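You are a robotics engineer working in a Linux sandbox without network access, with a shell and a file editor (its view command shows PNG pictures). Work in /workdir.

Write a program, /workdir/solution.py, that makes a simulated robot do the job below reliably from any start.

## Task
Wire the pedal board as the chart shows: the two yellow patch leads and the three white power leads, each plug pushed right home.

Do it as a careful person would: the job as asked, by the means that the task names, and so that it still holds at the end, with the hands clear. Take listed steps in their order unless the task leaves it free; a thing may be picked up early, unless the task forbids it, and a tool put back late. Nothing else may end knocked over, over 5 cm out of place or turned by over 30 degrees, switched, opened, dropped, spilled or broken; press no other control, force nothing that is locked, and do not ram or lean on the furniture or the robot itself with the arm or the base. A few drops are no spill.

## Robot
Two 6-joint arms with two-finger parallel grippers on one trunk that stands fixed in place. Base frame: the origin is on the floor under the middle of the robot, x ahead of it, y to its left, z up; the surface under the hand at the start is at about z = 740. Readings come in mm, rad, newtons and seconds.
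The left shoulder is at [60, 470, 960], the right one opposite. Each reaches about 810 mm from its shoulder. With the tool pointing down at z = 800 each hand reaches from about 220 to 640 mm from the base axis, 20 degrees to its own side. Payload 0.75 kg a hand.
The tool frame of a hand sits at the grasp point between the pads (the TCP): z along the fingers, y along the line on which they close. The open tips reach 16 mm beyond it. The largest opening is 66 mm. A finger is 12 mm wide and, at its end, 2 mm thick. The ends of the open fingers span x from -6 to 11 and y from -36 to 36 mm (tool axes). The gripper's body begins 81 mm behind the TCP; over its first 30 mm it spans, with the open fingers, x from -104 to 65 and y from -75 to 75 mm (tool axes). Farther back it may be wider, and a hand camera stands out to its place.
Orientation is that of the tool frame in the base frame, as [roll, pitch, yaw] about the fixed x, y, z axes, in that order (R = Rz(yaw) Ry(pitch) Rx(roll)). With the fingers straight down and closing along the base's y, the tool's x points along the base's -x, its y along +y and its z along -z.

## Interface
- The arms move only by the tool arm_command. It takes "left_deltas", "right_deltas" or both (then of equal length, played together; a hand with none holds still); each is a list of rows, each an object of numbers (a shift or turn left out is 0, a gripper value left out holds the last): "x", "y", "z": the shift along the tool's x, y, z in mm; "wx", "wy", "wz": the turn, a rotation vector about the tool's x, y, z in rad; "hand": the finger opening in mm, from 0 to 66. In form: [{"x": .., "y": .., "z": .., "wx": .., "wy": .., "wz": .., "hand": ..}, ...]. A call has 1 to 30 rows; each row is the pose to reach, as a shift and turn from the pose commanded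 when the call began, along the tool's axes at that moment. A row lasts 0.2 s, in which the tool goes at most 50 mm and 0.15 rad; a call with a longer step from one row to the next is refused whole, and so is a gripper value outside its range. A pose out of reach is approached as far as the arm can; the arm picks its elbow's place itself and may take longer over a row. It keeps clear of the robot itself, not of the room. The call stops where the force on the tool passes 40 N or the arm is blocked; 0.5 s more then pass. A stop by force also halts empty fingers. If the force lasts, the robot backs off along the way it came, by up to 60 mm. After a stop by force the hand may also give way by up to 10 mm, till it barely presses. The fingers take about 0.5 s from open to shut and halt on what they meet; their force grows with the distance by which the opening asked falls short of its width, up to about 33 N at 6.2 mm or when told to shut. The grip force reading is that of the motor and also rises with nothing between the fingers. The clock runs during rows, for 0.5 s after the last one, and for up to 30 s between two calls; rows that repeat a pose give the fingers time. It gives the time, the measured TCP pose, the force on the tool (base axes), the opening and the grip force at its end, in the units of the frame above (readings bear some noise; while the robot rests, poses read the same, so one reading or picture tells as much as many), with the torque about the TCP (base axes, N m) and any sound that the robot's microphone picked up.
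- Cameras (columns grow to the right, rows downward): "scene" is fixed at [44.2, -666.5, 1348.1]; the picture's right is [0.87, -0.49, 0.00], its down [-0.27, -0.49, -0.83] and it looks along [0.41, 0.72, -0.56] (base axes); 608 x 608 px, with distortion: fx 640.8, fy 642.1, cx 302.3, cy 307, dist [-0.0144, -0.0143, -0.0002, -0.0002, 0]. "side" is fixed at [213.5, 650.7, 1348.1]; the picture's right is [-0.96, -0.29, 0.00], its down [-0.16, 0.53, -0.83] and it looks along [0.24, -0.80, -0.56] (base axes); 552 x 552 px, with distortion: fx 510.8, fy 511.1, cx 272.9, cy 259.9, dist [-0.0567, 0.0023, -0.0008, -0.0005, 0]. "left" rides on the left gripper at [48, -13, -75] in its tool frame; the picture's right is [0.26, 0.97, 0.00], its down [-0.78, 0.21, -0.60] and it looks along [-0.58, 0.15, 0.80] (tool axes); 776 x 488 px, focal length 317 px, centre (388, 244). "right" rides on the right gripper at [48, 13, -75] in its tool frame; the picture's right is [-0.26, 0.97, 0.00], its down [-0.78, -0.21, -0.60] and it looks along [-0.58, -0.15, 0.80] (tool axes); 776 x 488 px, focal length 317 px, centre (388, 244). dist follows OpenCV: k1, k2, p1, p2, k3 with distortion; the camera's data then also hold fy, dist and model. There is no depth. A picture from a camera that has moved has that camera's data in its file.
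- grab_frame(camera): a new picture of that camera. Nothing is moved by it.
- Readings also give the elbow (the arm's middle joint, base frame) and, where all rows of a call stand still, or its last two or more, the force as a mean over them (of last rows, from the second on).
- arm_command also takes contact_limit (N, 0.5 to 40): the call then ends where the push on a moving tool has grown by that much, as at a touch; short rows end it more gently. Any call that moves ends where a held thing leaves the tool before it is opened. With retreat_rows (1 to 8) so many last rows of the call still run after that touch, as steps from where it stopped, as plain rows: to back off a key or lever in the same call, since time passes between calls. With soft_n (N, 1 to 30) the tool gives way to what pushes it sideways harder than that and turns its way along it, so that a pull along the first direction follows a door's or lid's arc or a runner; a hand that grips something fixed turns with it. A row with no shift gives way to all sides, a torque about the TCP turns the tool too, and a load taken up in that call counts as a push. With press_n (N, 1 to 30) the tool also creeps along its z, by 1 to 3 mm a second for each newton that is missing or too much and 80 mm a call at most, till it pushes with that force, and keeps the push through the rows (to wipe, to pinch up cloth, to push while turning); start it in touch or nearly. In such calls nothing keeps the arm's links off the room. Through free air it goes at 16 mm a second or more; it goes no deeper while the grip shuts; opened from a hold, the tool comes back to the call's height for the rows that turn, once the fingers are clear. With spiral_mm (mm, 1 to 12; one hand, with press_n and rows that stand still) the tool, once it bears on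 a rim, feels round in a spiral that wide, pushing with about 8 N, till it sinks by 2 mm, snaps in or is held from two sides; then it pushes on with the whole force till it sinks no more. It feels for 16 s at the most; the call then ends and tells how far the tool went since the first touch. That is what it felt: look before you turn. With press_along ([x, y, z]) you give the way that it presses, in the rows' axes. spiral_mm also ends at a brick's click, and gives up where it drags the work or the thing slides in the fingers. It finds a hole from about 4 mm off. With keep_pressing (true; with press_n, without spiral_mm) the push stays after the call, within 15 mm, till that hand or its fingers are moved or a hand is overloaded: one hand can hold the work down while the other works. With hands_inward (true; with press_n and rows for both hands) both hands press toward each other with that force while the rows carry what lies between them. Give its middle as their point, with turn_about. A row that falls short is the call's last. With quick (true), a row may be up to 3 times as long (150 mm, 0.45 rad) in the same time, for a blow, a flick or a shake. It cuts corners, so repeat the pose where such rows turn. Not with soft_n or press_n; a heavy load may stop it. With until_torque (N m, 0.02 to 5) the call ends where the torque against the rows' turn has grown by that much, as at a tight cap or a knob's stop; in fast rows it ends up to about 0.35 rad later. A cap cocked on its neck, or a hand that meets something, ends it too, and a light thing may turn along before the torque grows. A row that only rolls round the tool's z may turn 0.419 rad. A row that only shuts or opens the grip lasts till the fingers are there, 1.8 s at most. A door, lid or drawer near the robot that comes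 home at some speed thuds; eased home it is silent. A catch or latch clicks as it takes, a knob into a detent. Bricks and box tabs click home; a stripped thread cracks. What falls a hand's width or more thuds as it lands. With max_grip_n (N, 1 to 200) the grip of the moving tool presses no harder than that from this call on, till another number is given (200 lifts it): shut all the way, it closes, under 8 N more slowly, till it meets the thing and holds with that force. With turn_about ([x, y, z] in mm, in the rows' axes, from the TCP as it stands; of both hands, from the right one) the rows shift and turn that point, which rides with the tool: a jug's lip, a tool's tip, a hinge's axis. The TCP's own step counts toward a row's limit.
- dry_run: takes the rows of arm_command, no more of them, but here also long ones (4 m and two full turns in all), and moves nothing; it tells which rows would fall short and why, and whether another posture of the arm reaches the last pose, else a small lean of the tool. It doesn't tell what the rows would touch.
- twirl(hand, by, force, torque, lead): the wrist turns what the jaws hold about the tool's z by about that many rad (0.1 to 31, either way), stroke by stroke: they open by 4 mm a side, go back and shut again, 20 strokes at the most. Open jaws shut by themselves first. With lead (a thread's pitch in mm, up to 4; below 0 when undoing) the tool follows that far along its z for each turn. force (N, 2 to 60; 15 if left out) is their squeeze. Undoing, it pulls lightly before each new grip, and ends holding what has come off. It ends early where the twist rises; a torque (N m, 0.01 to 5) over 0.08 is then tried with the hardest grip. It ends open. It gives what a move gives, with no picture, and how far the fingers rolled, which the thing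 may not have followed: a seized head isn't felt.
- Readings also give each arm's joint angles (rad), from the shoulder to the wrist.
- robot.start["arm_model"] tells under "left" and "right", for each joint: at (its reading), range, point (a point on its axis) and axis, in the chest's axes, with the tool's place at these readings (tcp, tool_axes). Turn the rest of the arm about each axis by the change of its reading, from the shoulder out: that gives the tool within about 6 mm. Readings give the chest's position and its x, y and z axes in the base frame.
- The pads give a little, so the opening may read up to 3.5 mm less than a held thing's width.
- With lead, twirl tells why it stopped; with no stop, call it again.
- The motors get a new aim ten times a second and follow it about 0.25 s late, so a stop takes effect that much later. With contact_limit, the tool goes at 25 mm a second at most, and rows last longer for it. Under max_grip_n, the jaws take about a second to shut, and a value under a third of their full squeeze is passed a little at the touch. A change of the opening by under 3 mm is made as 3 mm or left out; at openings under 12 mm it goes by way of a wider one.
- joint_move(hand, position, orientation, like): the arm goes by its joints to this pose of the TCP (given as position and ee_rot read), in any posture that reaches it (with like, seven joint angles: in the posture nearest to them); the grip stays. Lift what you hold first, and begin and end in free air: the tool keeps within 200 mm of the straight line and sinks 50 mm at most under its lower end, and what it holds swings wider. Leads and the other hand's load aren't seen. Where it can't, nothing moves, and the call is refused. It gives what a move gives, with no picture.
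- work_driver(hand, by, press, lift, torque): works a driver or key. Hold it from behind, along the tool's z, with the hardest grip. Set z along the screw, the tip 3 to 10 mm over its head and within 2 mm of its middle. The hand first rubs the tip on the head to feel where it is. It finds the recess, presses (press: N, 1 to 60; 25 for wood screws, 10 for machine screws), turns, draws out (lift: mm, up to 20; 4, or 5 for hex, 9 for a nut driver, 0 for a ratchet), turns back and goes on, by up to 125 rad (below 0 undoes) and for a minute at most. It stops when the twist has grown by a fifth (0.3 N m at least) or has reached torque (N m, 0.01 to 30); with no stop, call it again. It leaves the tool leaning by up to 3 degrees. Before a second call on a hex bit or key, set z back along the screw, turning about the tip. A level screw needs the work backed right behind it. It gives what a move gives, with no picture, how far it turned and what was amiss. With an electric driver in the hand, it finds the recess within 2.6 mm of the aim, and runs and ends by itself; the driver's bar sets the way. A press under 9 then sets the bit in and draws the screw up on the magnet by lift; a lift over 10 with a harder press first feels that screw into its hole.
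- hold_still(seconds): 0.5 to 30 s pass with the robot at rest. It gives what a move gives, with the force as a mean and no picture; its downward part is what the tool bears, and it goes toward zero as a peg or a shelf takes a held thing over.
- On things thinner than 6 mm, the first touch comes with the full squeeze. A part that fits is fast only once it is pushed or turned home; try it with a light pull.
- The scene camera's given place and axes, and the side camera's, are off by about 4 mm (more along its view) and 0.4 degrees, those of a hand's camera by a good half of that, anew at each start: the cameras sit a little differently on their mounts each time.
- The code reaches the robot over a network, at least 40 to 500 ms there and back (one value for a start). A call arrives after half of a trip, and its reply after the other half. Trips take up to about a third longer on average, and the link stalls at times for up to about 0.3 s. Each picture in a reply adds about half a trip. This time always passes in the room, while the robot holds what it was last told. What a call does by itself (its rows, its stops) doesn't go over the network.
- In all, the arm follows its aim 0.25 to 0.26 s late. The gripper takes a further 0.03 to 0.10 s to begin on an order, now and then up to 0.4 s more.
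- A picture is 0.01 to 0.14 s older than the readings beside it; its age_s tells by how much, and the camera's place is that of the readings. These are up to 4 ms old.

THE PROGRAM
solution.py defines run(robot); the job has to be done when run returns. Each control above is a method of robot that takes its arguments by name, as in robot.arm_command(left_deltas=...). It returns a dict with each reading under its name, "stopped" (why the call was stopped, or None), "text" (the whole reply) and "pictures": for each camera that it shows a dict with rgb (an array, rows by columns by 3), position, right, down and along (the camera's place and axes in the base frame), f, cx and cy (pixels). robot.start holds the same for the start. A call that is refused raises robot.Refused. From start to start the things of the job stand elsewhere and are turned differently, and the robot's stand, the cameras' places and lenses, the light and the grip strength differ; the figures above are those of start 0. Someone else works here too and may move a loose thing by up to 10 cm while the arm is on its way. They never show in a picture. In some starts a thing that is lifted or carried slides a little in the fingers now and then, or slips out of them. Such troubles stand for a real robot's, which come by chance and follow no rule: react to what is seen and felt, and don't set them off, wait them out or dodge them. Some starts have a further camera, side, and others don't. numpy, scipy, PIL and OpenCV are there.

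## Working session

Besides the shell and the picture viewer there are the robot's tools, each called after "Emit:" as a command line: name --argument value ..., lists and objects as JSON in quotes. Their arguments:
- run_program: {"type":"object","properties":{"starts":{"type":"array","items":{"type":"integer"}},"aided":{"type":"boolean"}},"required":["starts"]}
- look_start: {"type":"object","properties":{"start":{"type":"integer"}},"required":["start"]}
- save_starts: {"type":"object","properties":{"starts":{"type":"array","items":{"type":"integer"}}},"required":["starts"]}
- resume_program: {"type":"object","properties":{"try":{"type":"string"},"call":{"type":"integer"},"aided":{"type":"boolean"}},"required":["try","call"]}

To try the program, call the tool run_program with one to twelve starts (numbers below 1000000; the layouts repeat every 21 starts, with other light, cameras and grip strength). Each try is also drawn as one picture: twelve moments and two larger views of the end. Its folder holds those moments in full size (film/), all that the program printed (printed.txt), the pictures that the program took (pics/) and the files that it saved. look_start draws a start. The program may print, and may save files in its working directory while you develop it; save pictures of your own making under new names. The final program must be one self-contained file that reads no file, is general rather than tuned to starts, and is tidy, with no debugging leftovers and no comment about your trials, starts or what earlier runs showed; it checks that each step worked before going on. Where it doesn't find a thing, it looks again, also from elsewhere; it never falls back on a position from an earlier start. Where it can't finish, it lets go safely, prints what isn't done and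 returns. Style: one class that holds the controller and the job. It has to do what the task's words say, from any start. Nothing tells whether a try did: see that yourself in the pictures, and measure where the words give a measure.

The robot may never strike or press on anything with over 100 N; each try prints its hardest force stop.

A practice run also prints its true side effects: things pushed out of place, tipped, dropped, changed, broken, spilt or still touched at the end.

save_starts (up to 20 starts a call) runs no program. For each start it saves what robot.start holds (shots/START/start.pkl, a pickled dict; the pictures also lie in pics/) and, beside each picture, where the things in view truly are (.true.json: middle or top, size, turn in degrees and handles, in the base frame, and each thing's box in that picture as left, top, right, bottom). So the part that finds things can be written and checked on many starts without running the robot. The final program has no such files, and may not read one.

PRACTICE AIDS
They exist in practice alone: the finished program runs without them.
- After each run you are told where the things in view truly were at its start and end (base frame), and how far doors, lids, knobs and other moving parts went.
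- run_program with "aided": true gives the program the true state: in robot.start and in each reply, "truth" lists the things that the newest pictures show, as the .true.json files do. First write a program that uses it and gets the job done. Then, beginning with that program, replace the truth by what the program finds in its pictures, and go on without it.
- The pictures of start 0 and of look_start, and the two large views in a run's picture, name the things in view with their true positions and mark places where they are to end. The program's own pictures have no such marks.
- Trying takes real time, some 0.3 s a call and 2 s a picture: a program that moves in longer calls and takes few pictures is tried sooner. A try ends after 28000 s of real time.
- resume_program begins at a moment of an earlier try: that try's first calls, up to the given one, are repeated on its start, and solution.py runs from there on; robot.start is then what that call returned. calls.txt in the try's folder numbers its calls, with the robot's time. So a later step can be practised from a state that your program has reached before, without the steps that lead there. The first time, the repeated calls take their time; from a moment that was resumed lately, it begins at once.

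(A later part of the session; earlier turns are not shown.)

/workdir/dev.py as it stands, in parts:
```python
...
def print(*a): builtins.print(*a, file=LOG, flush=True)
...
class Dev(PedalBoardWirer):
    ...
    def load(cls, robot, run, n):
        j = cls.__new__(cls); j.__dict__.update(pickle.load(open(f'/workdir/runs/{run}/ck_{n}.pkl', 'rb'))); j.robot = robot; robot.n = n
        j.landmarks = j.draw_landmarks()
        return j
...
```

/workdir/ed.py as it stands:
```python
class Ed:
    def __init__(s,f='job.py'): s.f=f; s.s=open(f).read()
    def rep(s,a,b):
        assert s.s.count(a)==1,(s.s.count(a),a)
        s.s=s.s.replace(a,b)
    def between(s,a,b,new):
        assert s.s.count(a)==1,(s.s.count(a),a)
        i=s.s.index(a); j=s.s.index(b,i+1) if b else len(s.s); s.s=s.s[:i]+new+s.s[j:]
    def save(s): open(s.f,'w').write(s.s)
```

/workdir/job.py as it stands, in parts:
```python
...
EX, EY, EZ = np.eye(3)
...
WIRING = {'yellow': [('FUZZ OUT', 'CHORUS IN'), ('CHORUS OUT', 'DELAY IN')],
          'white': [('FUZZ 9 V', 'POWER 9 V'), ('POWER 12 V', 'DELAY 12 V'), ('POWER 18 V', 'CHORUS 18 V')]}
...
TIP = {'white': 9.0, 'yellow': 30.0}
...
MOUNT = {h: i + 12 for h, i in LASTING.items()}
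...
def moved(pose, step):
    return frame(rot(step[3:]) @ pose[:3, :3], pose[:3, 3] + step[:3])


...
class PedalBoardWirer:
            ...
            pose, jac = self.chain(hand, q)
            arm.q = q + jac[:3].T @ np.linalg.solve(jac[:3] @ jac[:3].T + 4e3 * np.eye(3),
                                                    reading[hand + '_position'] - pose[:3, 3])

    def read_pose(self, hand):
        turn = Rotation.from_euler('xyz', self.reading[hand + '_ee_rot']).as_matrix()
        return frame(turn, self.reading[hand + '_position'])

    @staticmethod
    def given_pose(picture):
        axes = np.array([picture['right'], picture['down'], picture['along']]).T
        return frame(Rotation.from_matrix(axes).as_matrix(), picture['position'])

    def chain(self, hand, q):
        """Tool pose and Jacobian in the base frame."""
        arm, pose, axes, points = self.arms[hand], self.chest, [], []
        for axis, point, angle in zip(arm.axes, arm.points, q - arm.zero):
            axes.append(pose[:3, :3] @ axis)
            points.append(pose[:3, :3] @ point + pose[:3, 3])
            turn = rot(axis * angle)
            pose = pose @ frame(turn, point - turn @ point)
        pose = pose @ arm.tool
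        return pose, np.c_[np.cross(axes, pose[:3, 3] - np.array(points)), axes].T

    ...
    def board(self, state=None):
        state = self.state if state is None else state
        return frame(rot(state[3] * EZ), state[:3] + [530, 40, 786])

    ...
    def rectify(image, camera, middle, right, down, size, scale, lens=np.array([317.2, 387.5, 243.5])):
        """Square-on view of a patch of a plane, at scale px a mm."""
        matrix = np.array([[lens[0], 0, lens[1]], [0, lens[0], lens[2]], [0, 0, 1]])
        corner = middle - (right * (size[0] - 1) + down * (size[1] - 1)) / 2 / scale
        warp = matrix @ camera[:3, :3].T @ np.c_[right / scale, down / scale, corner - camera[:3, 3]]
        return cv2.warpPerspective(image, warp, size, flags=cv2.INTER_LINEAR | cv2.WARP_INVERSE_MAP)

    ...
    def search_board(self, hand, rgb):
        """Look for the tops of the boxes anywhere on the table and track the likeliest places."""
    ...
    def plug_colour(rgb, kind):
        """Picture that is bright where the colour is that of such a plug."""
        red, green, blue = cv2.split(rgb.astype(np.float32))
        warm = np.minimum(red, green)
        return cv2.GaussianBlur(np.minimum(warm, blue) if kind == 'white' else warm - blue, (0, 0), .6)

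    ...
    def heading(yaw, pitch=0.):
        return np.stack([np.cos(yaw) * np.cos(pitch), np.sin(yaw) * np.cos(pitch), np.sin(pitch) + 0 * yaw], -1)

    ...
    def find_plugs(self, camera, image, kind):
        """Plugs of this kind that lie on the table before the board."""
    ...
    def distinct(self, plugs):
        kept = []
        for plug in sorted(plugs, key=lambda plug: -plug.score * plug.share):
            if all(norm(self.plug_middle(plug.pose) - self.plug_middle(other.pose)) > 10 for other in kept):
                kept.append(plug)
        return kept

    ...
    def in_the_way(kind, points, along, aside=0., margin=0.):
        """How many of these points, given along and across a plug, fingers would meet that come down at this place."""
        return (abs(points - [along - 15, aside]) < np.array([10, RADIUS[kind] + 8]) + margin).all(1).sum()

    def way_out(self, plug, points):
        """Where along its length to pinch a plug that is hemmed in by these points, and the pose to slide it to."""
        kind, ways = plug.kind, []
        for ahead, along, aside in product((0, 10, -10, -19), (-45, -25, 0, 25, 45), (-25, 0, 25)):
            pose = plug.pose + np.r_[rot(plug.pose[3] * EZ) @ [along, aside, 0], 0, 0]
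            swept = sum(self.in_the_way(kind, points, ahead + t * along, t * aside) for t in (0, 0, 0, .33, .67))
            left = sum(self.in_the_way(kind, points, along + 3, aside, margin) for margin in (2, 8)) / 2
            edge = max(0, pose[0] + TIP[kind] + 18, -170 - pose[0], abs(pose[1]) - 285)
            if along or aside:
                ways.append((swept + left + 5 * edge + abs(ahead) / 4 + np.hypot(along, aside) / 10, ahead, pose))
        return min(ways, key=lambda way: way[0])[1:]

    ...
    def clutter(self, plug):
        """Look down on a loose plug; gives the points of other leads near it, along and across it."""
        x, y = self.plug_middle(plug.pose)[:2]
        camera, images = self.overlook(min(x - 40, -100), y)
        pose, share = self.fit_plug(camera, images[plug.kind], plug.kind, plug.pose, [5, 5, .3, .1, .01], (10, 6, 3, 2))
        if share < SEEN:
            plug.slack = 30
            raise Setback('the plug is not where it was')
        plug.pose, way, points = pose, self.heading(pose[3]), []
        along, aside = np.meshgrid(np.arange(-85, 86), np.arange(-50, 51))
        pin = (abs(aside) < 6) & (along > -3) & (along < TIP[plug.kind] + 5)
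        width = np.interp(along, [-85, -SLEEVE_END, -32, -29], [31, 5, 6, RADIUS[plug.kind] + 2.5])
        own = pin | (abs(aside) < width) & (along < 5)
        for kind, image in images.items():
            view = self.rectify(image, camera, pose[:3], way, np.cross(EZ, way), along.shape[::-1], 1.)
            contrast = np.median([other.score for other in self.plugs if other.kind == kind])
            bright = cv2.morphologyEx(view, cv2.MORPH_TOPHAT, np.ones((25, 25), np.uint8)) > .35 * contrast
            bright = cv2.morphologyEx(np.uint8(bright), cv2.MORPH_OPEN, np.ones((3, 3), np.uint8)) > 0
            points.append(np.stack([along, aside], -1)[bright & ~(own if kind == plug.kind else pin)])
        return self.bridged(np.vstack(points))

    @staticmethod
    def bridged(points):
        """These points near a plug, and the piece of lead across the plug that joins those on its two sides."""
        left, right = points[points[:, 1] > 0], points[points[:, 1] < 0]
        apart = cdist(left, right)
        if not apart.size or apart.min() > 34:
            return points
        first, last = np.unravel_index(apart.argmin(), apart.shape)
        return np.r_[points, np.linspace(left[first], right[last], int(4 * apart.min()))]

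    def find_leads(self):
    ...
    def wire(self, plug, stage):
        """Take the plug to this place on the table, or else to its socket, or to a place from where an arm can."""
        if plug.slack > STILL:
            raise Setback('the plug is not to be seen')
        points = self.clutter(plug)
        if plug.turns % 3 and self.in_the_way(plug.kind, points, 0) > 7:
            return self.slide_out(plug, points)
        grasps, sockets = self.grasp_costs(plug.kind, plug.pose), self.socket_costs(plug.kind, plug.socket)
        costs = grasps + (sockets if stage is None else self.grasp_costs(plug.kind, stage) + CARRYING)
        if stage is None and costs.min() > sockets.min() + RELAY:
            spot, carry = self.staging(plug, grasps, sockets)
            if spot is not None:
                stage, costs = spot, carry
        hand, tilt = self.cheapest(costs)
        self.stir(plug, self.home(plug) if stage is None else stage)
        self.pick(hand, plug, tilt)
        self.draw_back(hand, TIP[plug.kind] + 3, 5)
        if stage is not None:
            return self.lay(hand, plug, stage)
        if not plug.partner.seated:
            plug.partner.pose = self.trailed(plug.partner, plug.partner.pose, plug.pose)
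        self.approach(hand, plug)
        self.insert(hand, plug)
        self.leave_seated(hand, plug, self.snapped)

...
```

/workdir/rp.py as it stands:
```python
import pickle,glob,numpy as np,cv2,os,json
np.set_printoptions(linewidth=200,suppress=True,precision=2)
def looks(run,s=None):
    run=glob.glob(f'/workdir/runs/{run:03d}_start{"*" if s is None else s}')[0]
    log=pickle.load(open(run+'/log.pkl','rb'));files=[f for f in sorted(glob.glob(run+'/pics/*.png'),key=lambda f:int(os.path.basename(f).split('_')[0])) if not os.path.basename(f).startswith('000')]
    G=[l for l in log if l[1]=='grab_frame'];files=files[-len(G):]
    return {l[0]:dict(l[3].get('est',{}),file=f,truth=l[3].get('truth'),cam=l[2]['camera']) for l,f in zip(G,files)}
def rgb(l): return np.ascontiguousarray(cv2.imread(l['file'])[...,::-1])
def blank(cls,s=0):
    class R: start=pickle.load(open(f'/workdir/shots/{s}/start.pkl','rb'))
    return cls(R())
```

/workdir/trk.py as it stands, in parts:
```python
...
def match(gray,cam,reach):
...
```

View /workdir/tmp/m.png

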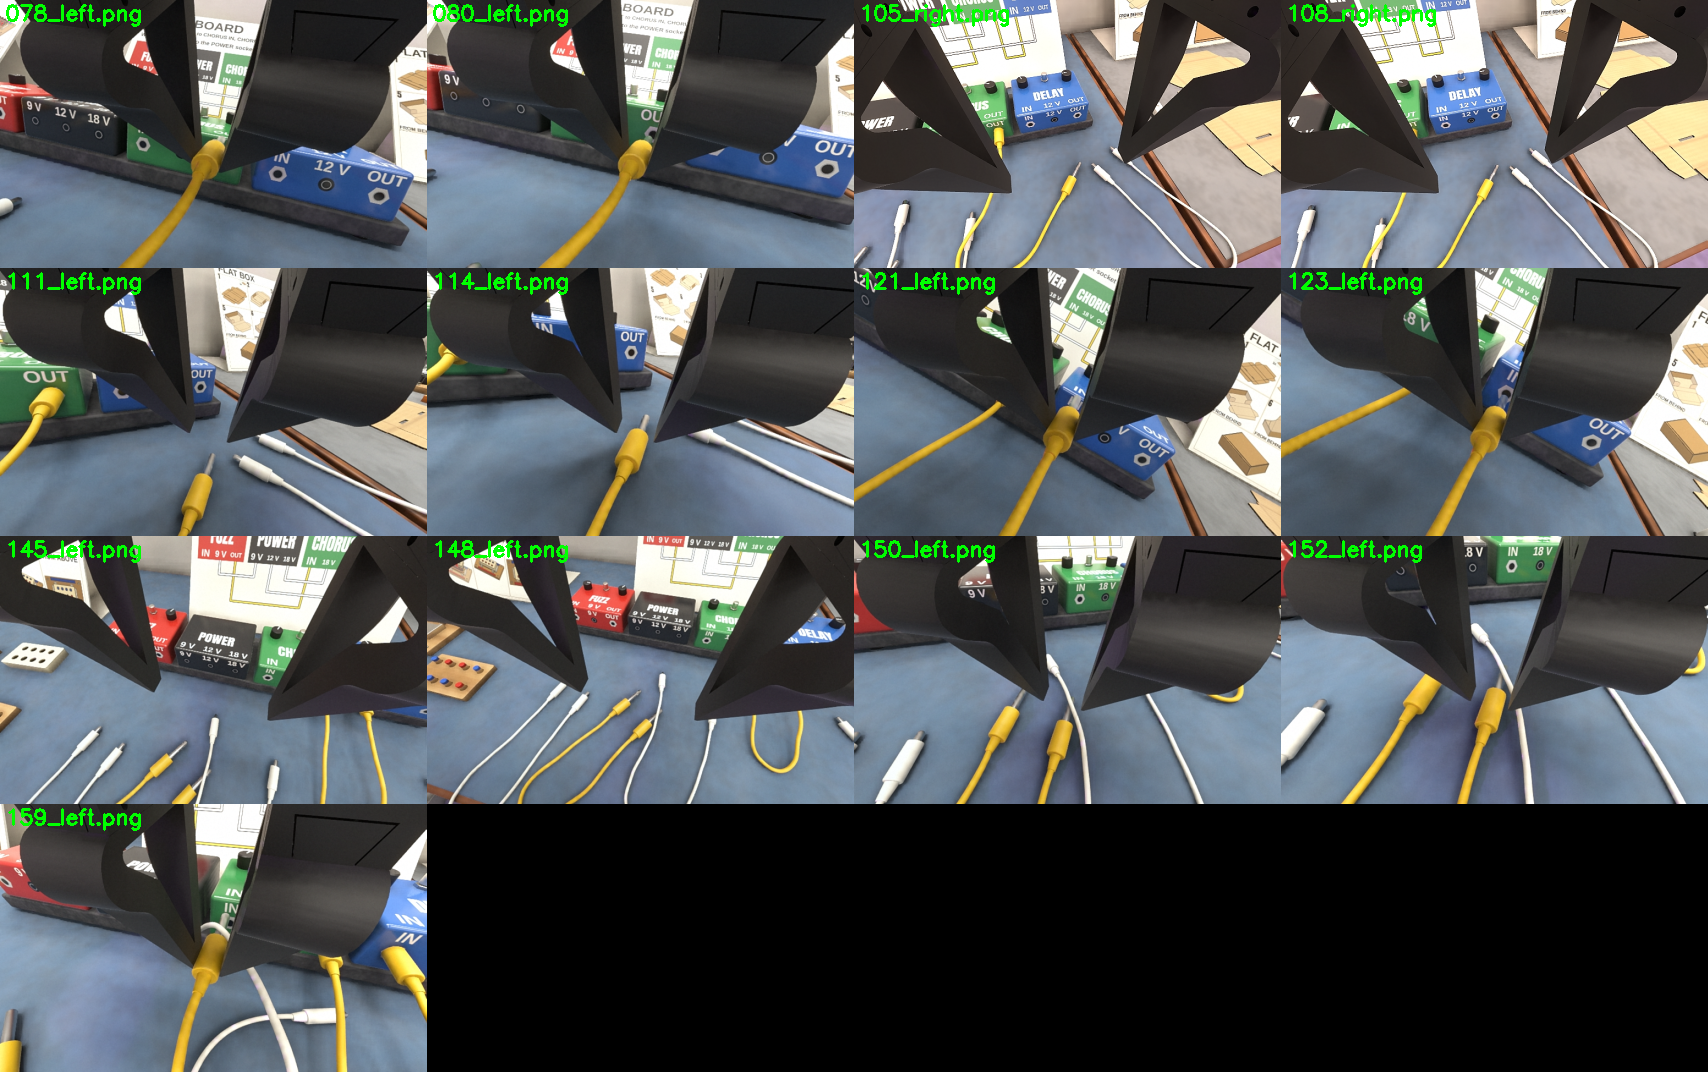

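```bash
cd /workdir && sed -n 76,140p dev.py | cut -c1-260; ls runs/030_start122 | grep -v "^fit\|^ck_" | head -30; cat cm.py | head -30
```

```text
    def clutter(self, plug):
        pts = super().clutter(plug); n = self.in_the_way(plug.kind, pts, 0); print('  clutter', self.robot.n, n)
        if n:
            hand = self.robot.log[-1][2]['camera']; way = self.heading(plug.pose[3])
            V = self.rectify(self.rgb, self.camera(hand), plug.pose[:3], way, np.cross(EZ, way), (342, 202), 2.)[..., ::-1].copy()
            for a, b in np.int32(pts): V[2 * (b + 50), 2 * (a + 85)] = (0, 0, 255)
            ahead, pose = self.way_out(plug, pts); s = (pose - plug.pose)[:3] @ rot(plug.pose[3] * EZ); p = np.array([2 * (ahead - 15 + 85), 100])
            if n > 7: cv2.arrowedLine(V, p, np.int32(p + 2 * s[:2]), (0, 255, 0), 2)
            cv2.putText(V, f'{self.robot.n} n{n}', (2, 14), 0, .5, (0, 255, 0), 1); cv2.imwrite(f'clut{self.robot.n:03d}.jpg', V)
        return pts
    def slide_out(self, plug, points):
        ahead, pose = self.way_out(plug, points); print(f'! SLIDE {self.robot.n} {plug.socket} site {ahead} by', f((pose - plug.pose)[:2], 0)); return super().slide_out(plug, points)
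    def lay(self, hand, plug, pose, *a):
        print(f' LAY {self.robot.n}', f(pose)); super().lay(hand, plug, pose, *a)
    def push(self, hand, plug, *a, **k):
        self.show(hand, '      at  ', True); n = self.robot.n
        ok = super().push(hand, plug, *a, **k); self.show(hand, f' PUSH {ok} snap {self.snapped} n {self.robot.n - n} max {self.peak_force} roll {np.degrees(self.arms[hand].roll):.0f} q {f(self.arms[hand].q, 2)}', True); self.peak_force = 0; return ok
    def make_fast(self, hand, plug):
        ok = super().make_fast(hand, plug)
        if not self.snapped: print(f' FAST {self.robot.n} {ok}')
        return ok
    peak_force = 0
    def press(self, hand, kind, force, *a, **k):
        self.peak_force = max(self.peak_force, force)
        try: super().press(hand, kind, force, *a, **k)
        finally: self.show(hand, f'      F {force:2.0f}' + ' SNAP' * self.snapped, True)
    def save(self, name):
        d = {k: v for k, v in self.__dict__.items() if k not in ('robot', 'rgb', 'landmarks')}
        d['reading'] = {k: v for k, v in d['reading'].items() if k != 'pictures'}
        pickle.dump(d, open(f'ck_{name}.pkl', 'wb'))
    @classmethod
    def load(cls, robot, run, n):
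        j = cls.__new__(cls); j.__dict__.update(pickle.load(open(f'/workdir/runs/{run}/ck_{n}.pkl', 'rb'))); j.robot = robot; robot.n = n
        j.landmarks = j.draw_landmarks()
        return j
    def show(self, hand, tag='', tip=False):
        r = self.reading; arm = self.arms[hand]
        P = self.held(hand) @ frame(place=[TIP[self.cur.kind], 0, 0]) if tip else self.tool(hand)
        print(tag, self.robot.n, f(P[:3, 3] - ([0, SOCKETS[self.cur.socket], 0] if tip else 0)), f(np.degrees([P[1, 0], P[2, 0]])) if tip else '', 'F', f(self.board()[:3, :3].T @ r[hand + '_contact_force']), 'w', r[hand + '_grip_width'], r[hand + '_grasp_force
def run(robot):
    global T0
    p = Proxy(robot); T0 = time.time()
    try: experiment(p)
    except Exception: print(traceback.format_exc())
    pickle.dump(p.log, open('log.pkl', 'wb')); print('END real', round(time.time() - T0), 'calls', p.n)
def experiment(robot):
    Dev(robot).run()
calls.txt
clut144.jpg
film
film.png
log.pkl
log.txt
pics
printed.txt
solution.py
from rp import *
from job import *
import sys
j=blank(PedalBoardWirer)
T=[]
for s,n in eval(sys.argv[1]):
    L=looks(29,s); l=L[n]; I=rgb(l).copy(); cam=l['camera']
    ck=max((int(f.split('ck_')[1][:-4]) for f in glob.glob(f'runs/029_start{s}/ck_*.pkl') if int(f.split('ck_')[1][:-4])<=n))
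    P=pickle.load(open(f'runs/029_start{s}/ck_{ck}.pkl','rb'))['plugs']
    V=j.rectify(I,cam,np.array([-135,cam[1,3],-38.]),-EY,-EX,(660,480),1.5).copy()
    for a in P[::2]:
        c=j.course(a.kind,a.pose,a.partner.pose)
        for x,y in c: cv2.circle(V,(int(330-(y-cam[1,3])*1.5),int(240-(x+135)*1.5)),2,(255,0,0) if a.kind=='yellow' else (0,255,0),-1)
    cv2.putText(V,f'{s} {n}',(5,20),0,.7,(0,255,0),2);T.append(V[...,::-1])
cv2.imwrite('tmp/m.png',np.vstack([np.hstack(T[i:i+2]) for i in range(0,len(T),2)]))
```

```bash
cd /workdir && cat rp.py | cut -c1-220; grep -n -A4 "^WIRE" runs/030_start122/log.txt | head -12 | cut -c1-200; ls runs | sed 's/_start.*//' | uniq -c | tr '\n' ' '
```

```text
import pickle,glob,numpy as np,cv2,os,json
np.set_printoptions(linewidth=200,suppress=True,precision=2)
def looks(run,s=None):
    run=glob.glob(f'/workdir/runs/{run:03d}_start{"*" if s is None else s}')[0]
    log=pickle.load(open(run+'/log.pkl','rb'));files=[f for f in sorted(glob.glob(run+'/pics/*.png'),key=lambda f:int(os.path.basename(f).split('_')[0])) if not os.path.basename(f).startswith('000')]
    G=[l for l in log if l[1]=='grab_frame'];files=files[-len(G):]
    return {l[0]:dict(l[3].get('est',{}),file=f,truth=l[3].get('truth'),cam=l[2]['camera']) for l,f in zip(G,files)}
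def rgb(l): return np.ascontiguousarray(cv2.imread(l['file'])[...,::-1])
def blank(cls,s=0):
    class R: start=pickle.load(open(f'/workdir/shots/{s}/start.pkl','rb'))
    return cls(R())
27:WIRE 14 DELAY 12 V -195.0 real 83 SHIFT
28-    look 16 right m=10 tcp [-98.8 -206.4 140.1] corr [0.3 0.7 0.0] [1 3 -0] board [-0.1 -53.4 4.1] -55.0
29-     fit white [-46.7 -211.5 -40.5] [340.2 0.0] 0.95
30-  clutter 16 0
31- PICK 16 right tilt 20 at [-47 -211 340]
--
44:WIRE 32 POWER 18 V 25.0 real 154 SHIFT
45-    look 34 right m=12 tcp [-108.2 -37.9 134.5] corr [-0.5 0.1 -0.3] [-1 0 -1] board [-0.5 -53.6 3.9] -56.6
46-     fit white [-56.1 -36.8 -40.5] [4.5 -0.0] 0.95
47-  clutter 34 0
48- PICK 34 right tilt 20 at [-56 -37 5]
--
      1 003       1 004       1 005       1 006       1 007       1 008       1 009       1 010       1 011       1 012       1 013       1 014       1 015       1 016       1 017       1 018       1 019       4 020      12 021      12 022      12 023      12 024       8 026       1 027       8 028      12 029      12 030      12 031 
```

```bash
cd /workdir && cat > pin.py <<'E'
from rp import *
from job import *
import re,sys
out=[]
for d in sorted(glob.glob('runs/02[3469]_start*')+glob.glob('runs/030_start*')):
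    run,s=int(d[5:8]),int(d.split('start')[1])
    try: L=looks(run,s)
    except Exception as e: continue
    lines=open(d+'/log.txt').read().split('\n')
    for i,l in enumerate(lines):
        if l.startswith('  clutter'):
            n=int(l.split()[1]); m=re.match(r'\s+fit (\w+) \[(.*?)\] \[(.*?)\]',lines[i-1])
            if not m or n not in L: continue
            pose=np.r_[[float(v) for v in m[2].split()],np.radians([float(v) for v in m[3].split()])]
            end=next((k for k in range(i,len(lines)) if lines[k].startswith(('WIRE','RESEAT','END'))),len(lines))
            ns=[int(x.split()[1]) for x in lines[i:end] if x.strip().startswith('look')]
            sc=[float(v) for v in re.findall(m[1][0]+r'\[.*?\]\d\.\d\d/(\d+)',' '.join(x for x in lines[:30] if 'seen' in x))]
            scores={k:np.median([float(v) for v in re.findall(k[0]+r'\[[^\]]*\]\d\.\d\d/(\d+)',' '.join(x for x in lines[:30] if 'seen' in x))]) for k in WIRING}
            out.append(dict(run=run,s=s,n=n,kind=m[1],pose=pose,look=L[n],next=[L[k] for k in ns[:4] if k in L],ns=ns[:4],scores=scores,text=[x for x in lines[i:end] if x.startswith(('!',' LAY','Set'))]))
pickle.dump(out,open('tmp/wires.pkl','wb')); print(len(out))
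E
python3 pin.py
cat > pin2.py <<'E'
from rp import *
from job import *
W=pickle.load(open('tmp/wires.pkl','rb'))
j=blank(PedalBoardWirer)
for w in W:
    I=rgb(w['look']); cam=w['look']['camera']
    j.overlook=lambda *a:(cam,{k:j.plug_colour(I,k) for k in WIRING})
    j.fit_plug=lambda *a:(w['pose'],1)
    j.plugs=[SimpleNamespace(kind=k,score=v) for k,v in w['scores'].items()]
    w['pts']=j.clutter(SimpleNamespace(kind=w['kind'],pose=w['pose']))
pickle.dump(W,open('tmp/wires.pkl','wb'))
for k in WIRING:
    c=[((abs(w['pts'][:,1])<9)&(w['pts'][:,0]>-3)&(w['pts'][:,0]<TIP[k]+3)).sum() for w in W if w['kind']==k]
    print(k,len(c),sorted(x for x in map(int,c) if x))
E
python3 pin2.py
```

```text
626
yellow 201 [1, 11, 11, 12, 14, 16, 17, 19, 20, 21, 22, 24, 27, 27, 29, 33, 33, 33, 37, 38, 62, 66, 66, 72, 78, 87, 92, 126, 129, 141, 143]
white 425 [1, 2, 4, 12, 13, 17, 28, 34, 38, 85]
```

```bash
cd /workdir && cat > pin3.py <<'E'
from rp import *
from job import *
import sys
W=pickle.load(open('tmp/wires.pkl','rb'))
j=blank(PedalBoardWirer); T=[]
k=sys.argv[1]
for w in W:
    p=w['pts']; c=((abs(p[:,1])<9)&(p[:,0]>-3)&(p[:,0]<TIP[k]+3)).sum()
    if w['kind']!=k or c<5: continue
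    I=rgb(w['look']); way=j.heading(w['pose'][3])
    V=j.rectify(I,w['look']['camera'],w['pose'][:3],np.cross(way,EZ),-way,(150,200),1.5)[...,::-1].copy()
    cv2.putText(V,f"{w['run']} {w['s']} {w['n']}",(2,12),0,.45,(0,255,0),1); cv2.putText(V,f"{c} {j.in_the_way(k,p,0)} "+''.join(t.strip('! ')[:3] for t in w['text']),(2,194),0,.45,(0,255,0),1)
    H=np.zeros((200,130,3),np.uint8)
    if len(w['next'])>2:
        J=rgb(w['next'][2])[::-1,::-1,::-1]; H=cv2.resize(J[160:460,290:485],(130,200),interpolation=cv2.INTER_AREA)
    T.append(np.hstack([V,H]))
while len(T)%6: T.append(0*T[0])
cv2.imwrite('tmp/m.png',np.vstack([np.hstack(T[i:i+6]) for i in range(0,len(T),6)]))
E
python3 pin3.py yellow
```

```text
(no output)
```

View /workdir/tmp/m.png

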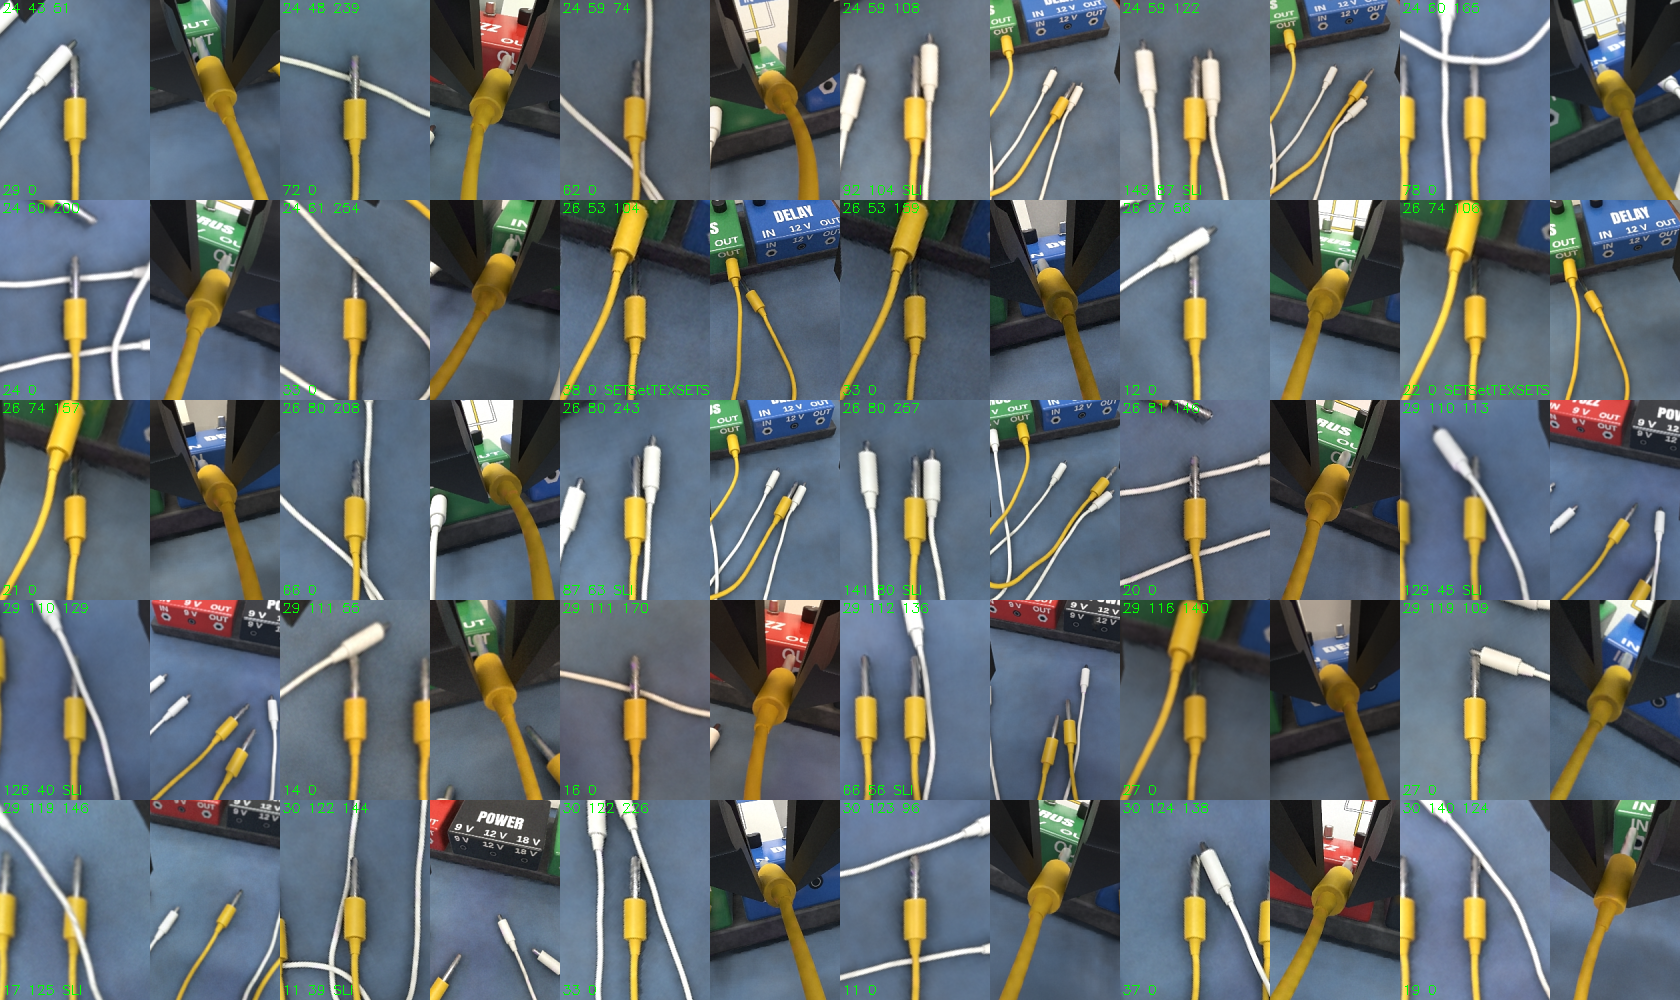

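```bash
cd /workdir && cat runs/031_start203/pics/148_left.json | head -c 600; echo; cat > p203.py <<'E'
from rp import *
from job import *
import sys
j=blank(PedalBoardWirer)
def campose(f):
    d=json.load(open(f[:-4]+'.json')); I=np.ascontiguousarray(cv2.imread(f)[...,::-1])
    G=j.given_pose(d); 
    j.state[:]=0; j.state[:4]=[25+8,105,0,-.02]
    base=j.board()
    cam=lambda x: moved(inv(j.board(x))@G, x[MOUNT['left']])
    j.camera=lambda hand,x=None: cam(j.state if x is None else x)
    sp=np.full(40,1e-6); sp[:4]=[300,300,5,.3]; sp[MOUNT['left']]=[10]*3+[.06]*3; j.cov=np.diag(sp**2)
    n,x,c=j.search_board('left',I); print(n,x[:4])
    return cam(x),I
cam,I=campose('runs/031_start203/pics/148_left.png')
im={k:j.plug_colour(I,k) for k in WIRING}
P=j.distinct([p for k in WIRING for p in j.find_plugs(cam,im[k],k)])
for p in P: print(p.kind,p.pose,p.share,p.score)
j.plugs=P; j.overlook=lambda *a:(cam,im)
p=min([p for p in P if p.kind=='yellow'],key=lambda p:p.pose[1]); pts=j.clutter(p); print(j.in_the_way('yellow',pts,0))
way=j.heading(p.pose[3])
V=j.rectify(I,cam,p.pose[:3],way,np.cross(EZ,way),(171*4,101*4),4.)[...,::-1].copy(); U=V.copy()
for a,b in np.int32(pts): cv2.circle(V,(4*(a+85)+2,4*(b+50)+2),1,(0,0,255),-1)
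A=cv2.imread('runs/031_start203/pics/152_left.png')[::-1,::-1][84:,46:730];B=cv2.imread('runs/031_start203/pics/159_left.png')[::-1,::-1][84:,46:730]
cv2.imwrite('tmp/m.png',np.vstack([np.hstack([U,V]),np.hstack([A,B])]))
pickle.dump((cam,I,p,pts),open('tmp/p203.pkl','wb'))
E
python3 p203.py
```

```text
{"position": [301.5, 185.1, 1010.5], "right": [-0.2811, 0.9579, -0.058], "down": [0.7824, 0.2638, 0.5641], "along": [0.5556, 0.1132, -0.8236], "f": 317.2, "cx": 388.0, "cy": 244.0, "age_s": 0.019}
24 [ 31.33 118.62   1.56   0.02]
white [-67.4   38.52 -40.51   0.13  -0.  ] 1.0 180.58115
yellow [-160.49   42.21  -39.03    5.74   -0.  ] 1.0 179.67741
white [-132.7   201.31  -40.51    6.04   -0.  ] 0.9318181818181818 190.94026
yellow [-135.34   83.32  -39.03    5.74    0.  ] 1.0 177.00475
white [-144.24  154.91  -40.48    6.04   -0.  ] 0.9772727272727273 162.16782
7
```

View /workdir/tmp/m.png

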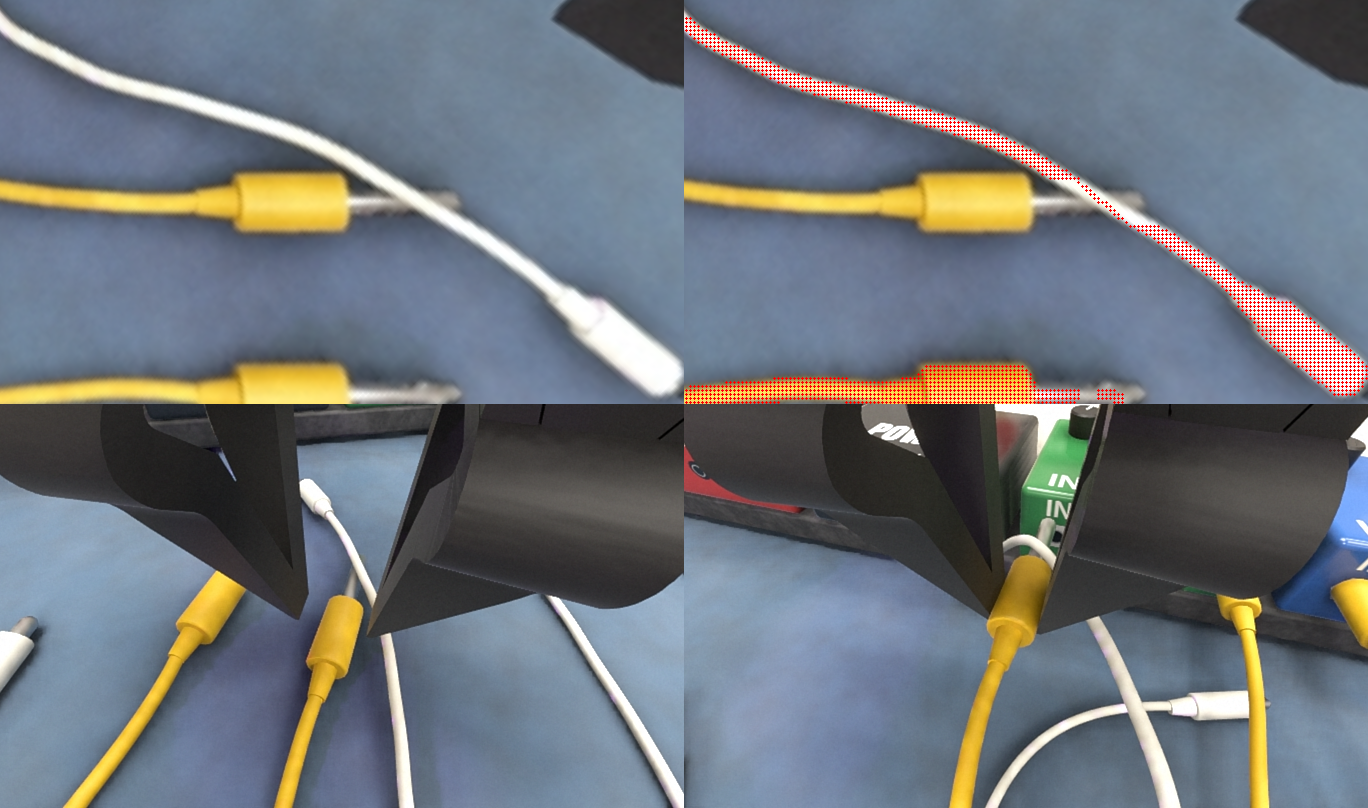

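```bash
cd /workdir && cat > fm.py <<'E'
import cv2,glob,numpy as np,sys
fs=sorted(glob.glob(f'runs/{sys.argv[1]}/film/*.png'))
ims=[]
for f in fs[:12]:
    I=cv2.imread(f); I=I[110:540,130:500]; I=cv2.resize(I,None,fx=1.1,fy=1.1); cv2.putText(I,f.split('/')[-1],(5,20),0,.7,(0,255,0),2); ims.append(I)
cv2.imwrite(sys.argv[2] if len(sys.argv)>2 else 'tmp/m.png',np.vstack([np.hstack(ims[i:i+4]) for i in (0,4,8)]))
E
python3 fm.py 031_start211 tmp/a.png; python3 fm.py 031_start200 tmp/b.png
```

```text
(no output)
```

View /workdir/tmp/a.png

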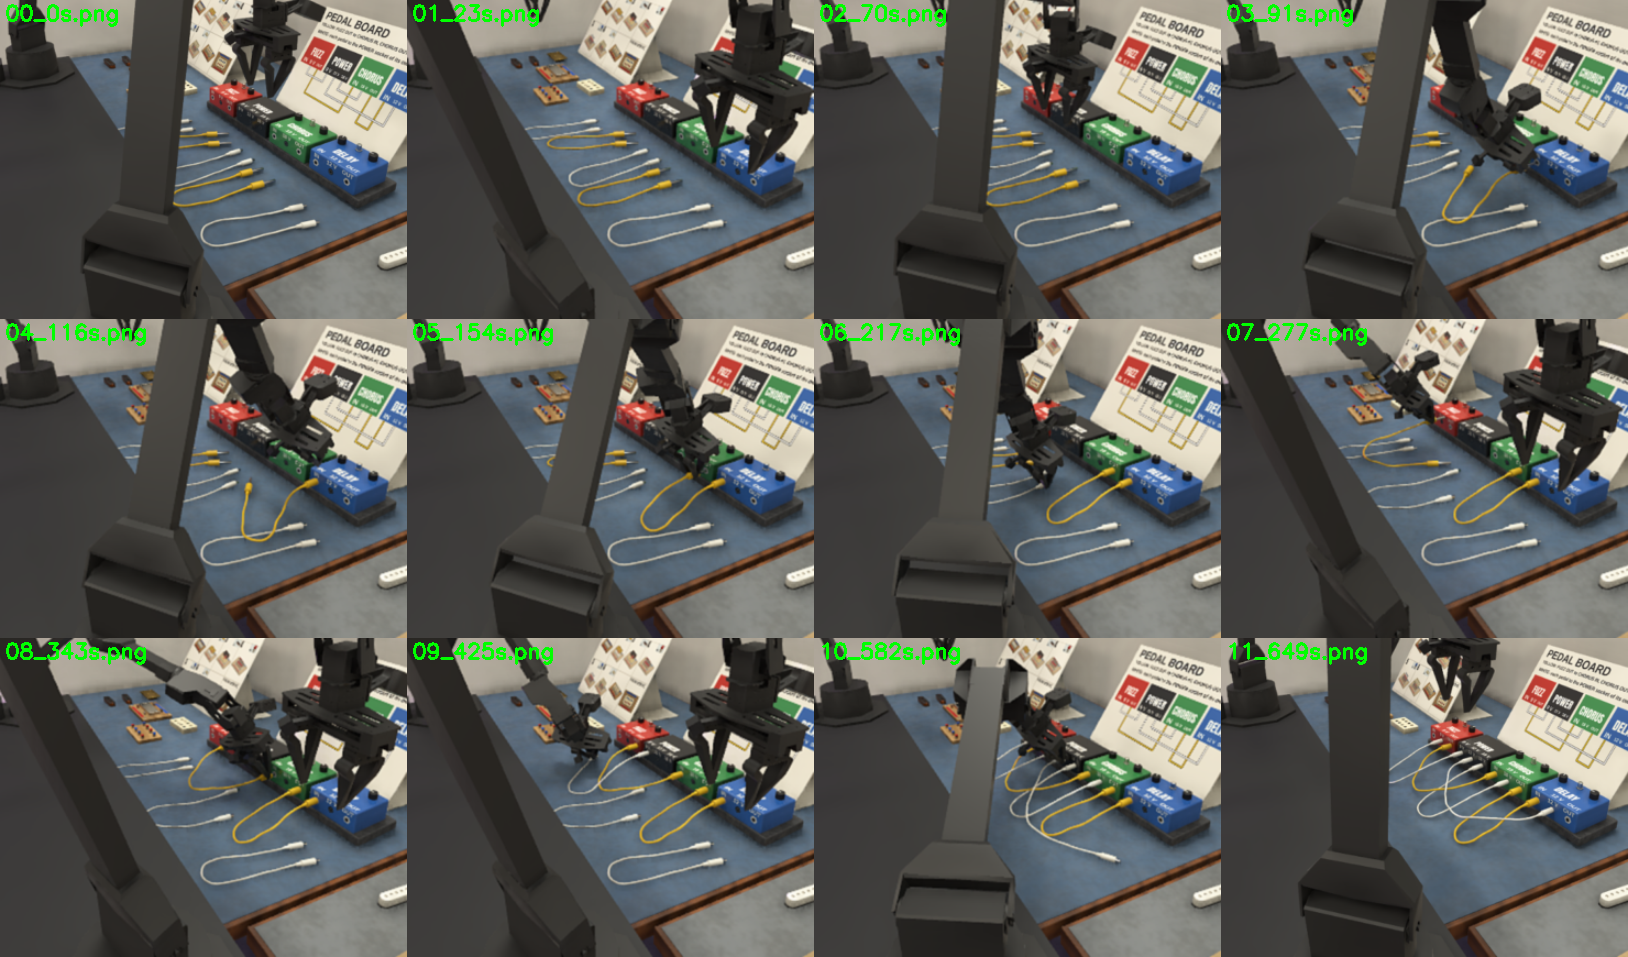

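View /workdir/tmp/b.png

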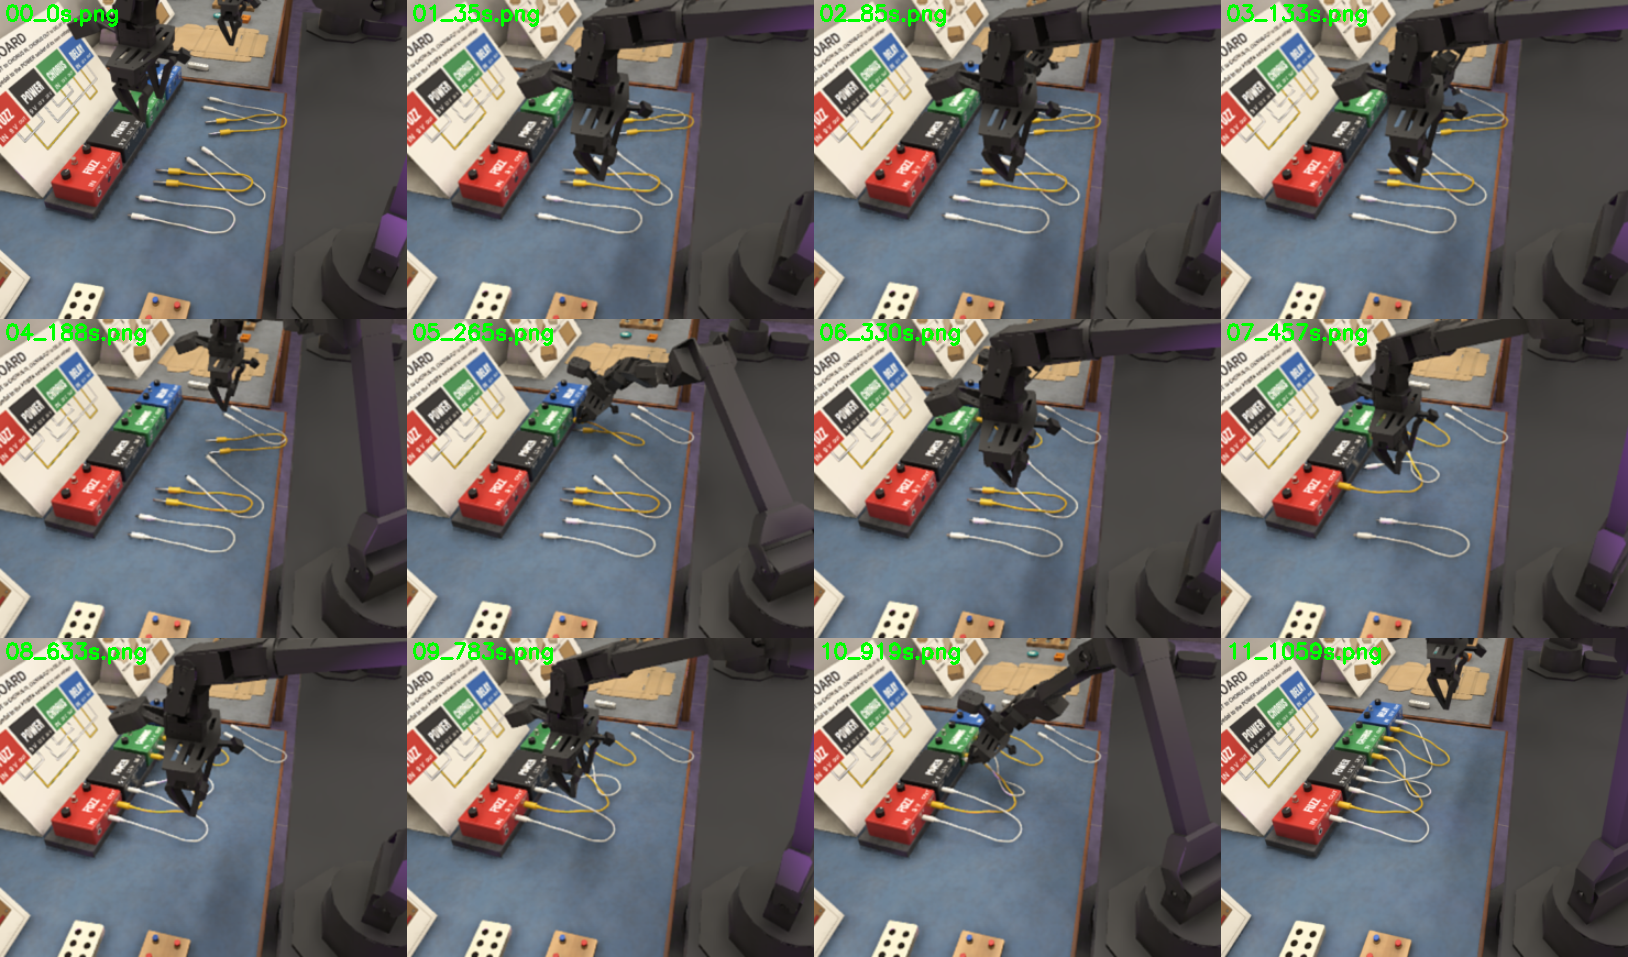

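```bash
cd /workdir && python3 - <<'E'
from ed import Ed
e=Ed('job.py')
e.rep('''    def way_out(self, plug, points):
''','''    @staticmethod
    def over_pin(kind, points, along=0., aside=0., margin=0.):
        """How many of these points lie across the pin of a plug at this place, which would pick their lead up."""
        half = TIP[kind] / 2 - 2
        return (abs(points - [along + half, aside]) < np.array([half, 4]) + margin).all(1).sum()

    def way_out(self, plug, points):
''')
e.rep('''            left = sum(self.in_the_way(kind, points, along + 3, aside, margin) for margin in (2, 8)) / 2
''','''            left = sum(count(kind, points, along + 3, aside, margin)
                       for count in (self.in_the_way, self.over_pin) for margin in (2, 8)) / 2
''')
e.rep('''        return self.bridged(np.vstack(points))

    @staticmethod
    def bridged(points):
        """These points near a plug, and the piece of lead across the plug that joins those on its two sides."""
''','''        points = np.vstack(points)
        return np.vstack([points, self.bridge(points[points[:, 0] < 10]),
                          self.bridge(points[abs(points[:, 0] - TIP[plug.kind] / 2) < TIP[plug.kind] / 2 + 10])])

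    @staticmethod
    def bridge(points):
        """The piece of lead across a plug that joins these points on its two sides, if they are close enough."""
''')
e.rep('''        if not apart.size or apart.min() > 34:
            return points
''','''        if not apart.size or apart.min() > 34:
            return points[:0]
''')
e.rep('''        return np.r_[points, np.linspace(left[first], right[last], int(4 * apart.min()))]
''','''        return np.linspace(left[first], right[last], int(4 * apart.min()))
''')
e.rep('''        if plug.turns % 3 and self.in_the_way(plug.kind, points, 0) > 7:
''','''        if plug.turns % 3 and self.in_the_way(plug.kind, points, 0) + self.over_pin(plug.kind, points) > 7:
''')
e.save()
E
cat > pin4.py <<'E'
from rp import *
from job import *
W=pickle.load(open('tmp/wires.pkl','rb'))
j=blank(PedalBoardWirer); T=[]
cam,I,p,pts=pickle.load(open('tmp/p203.pkl','rb'))
W.append(dict(run=31,s=203,n=148,kind='yellow',pose=p.pose,pts=pts,look=dict(camera=cam,file='runs/031_start203/pics/148_left.png'),scores=dict(white=180,yellow=178)))
for w in W:
    if not len(w['pts']): continue
    I=rgb(w['look']); cam=w['look']['camera']; k=w['kind']
    j.overlook=lambda *a:(cam,{k:j.plug_colour(I,k) for k in WIRING})
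    j.fit_plug=lambda *a:(w['pose'],1)
    j.plugs=[SimpleNamespace(kind=k,score=v) for k,v in w['scores'].items()]
    plug=SimpleNamespace(kind=w['kind'],pose=w['pose']); p=j.clutter(plug)
    old,a,b=j.in_the_way(k,w['pts'],0),j.in_the_way(k,p,0),j.over_pin(k,p)
    if (old>7)==(a+b>7) and not b: continue
    way=j.heading(w['pose'][3]); ex=np.cross(way,EZ)
    V=j.rectify(I,cam,w['pose'][:3],ex,-way,(180,240),1.6)[...,::-1].copy()
    ahead,pose=j.way_out(plug,p); s=(pose-plug.pose)[:3]; q=np.array([90,120-1.6*(ahead-15)])
    if a+b>7: cv2.arrowedLine(V,np.int32(q),np.int32(q+1.6*np.array([s@ex,-s@way])),(0,0,255),2)
    cv2.putText(V,f"{w['run']} {w['s']} {w['n']}",(2,12),0,.45,(0,255,0),1); cv2.putText(V,f"old {old} new {a}+{b}",(2,234),0,.45,(0,255,0),1)
    T.append(V)
print(len(T))
while len(T)%8: T.append(0*T[0])
cv2.imwrite('tmp/m.png',np.vstack([np.hstack(T[i:i+8]) for i in range(0,len(T),8)]))
E
python3 pin4.py
```

```text
15
```

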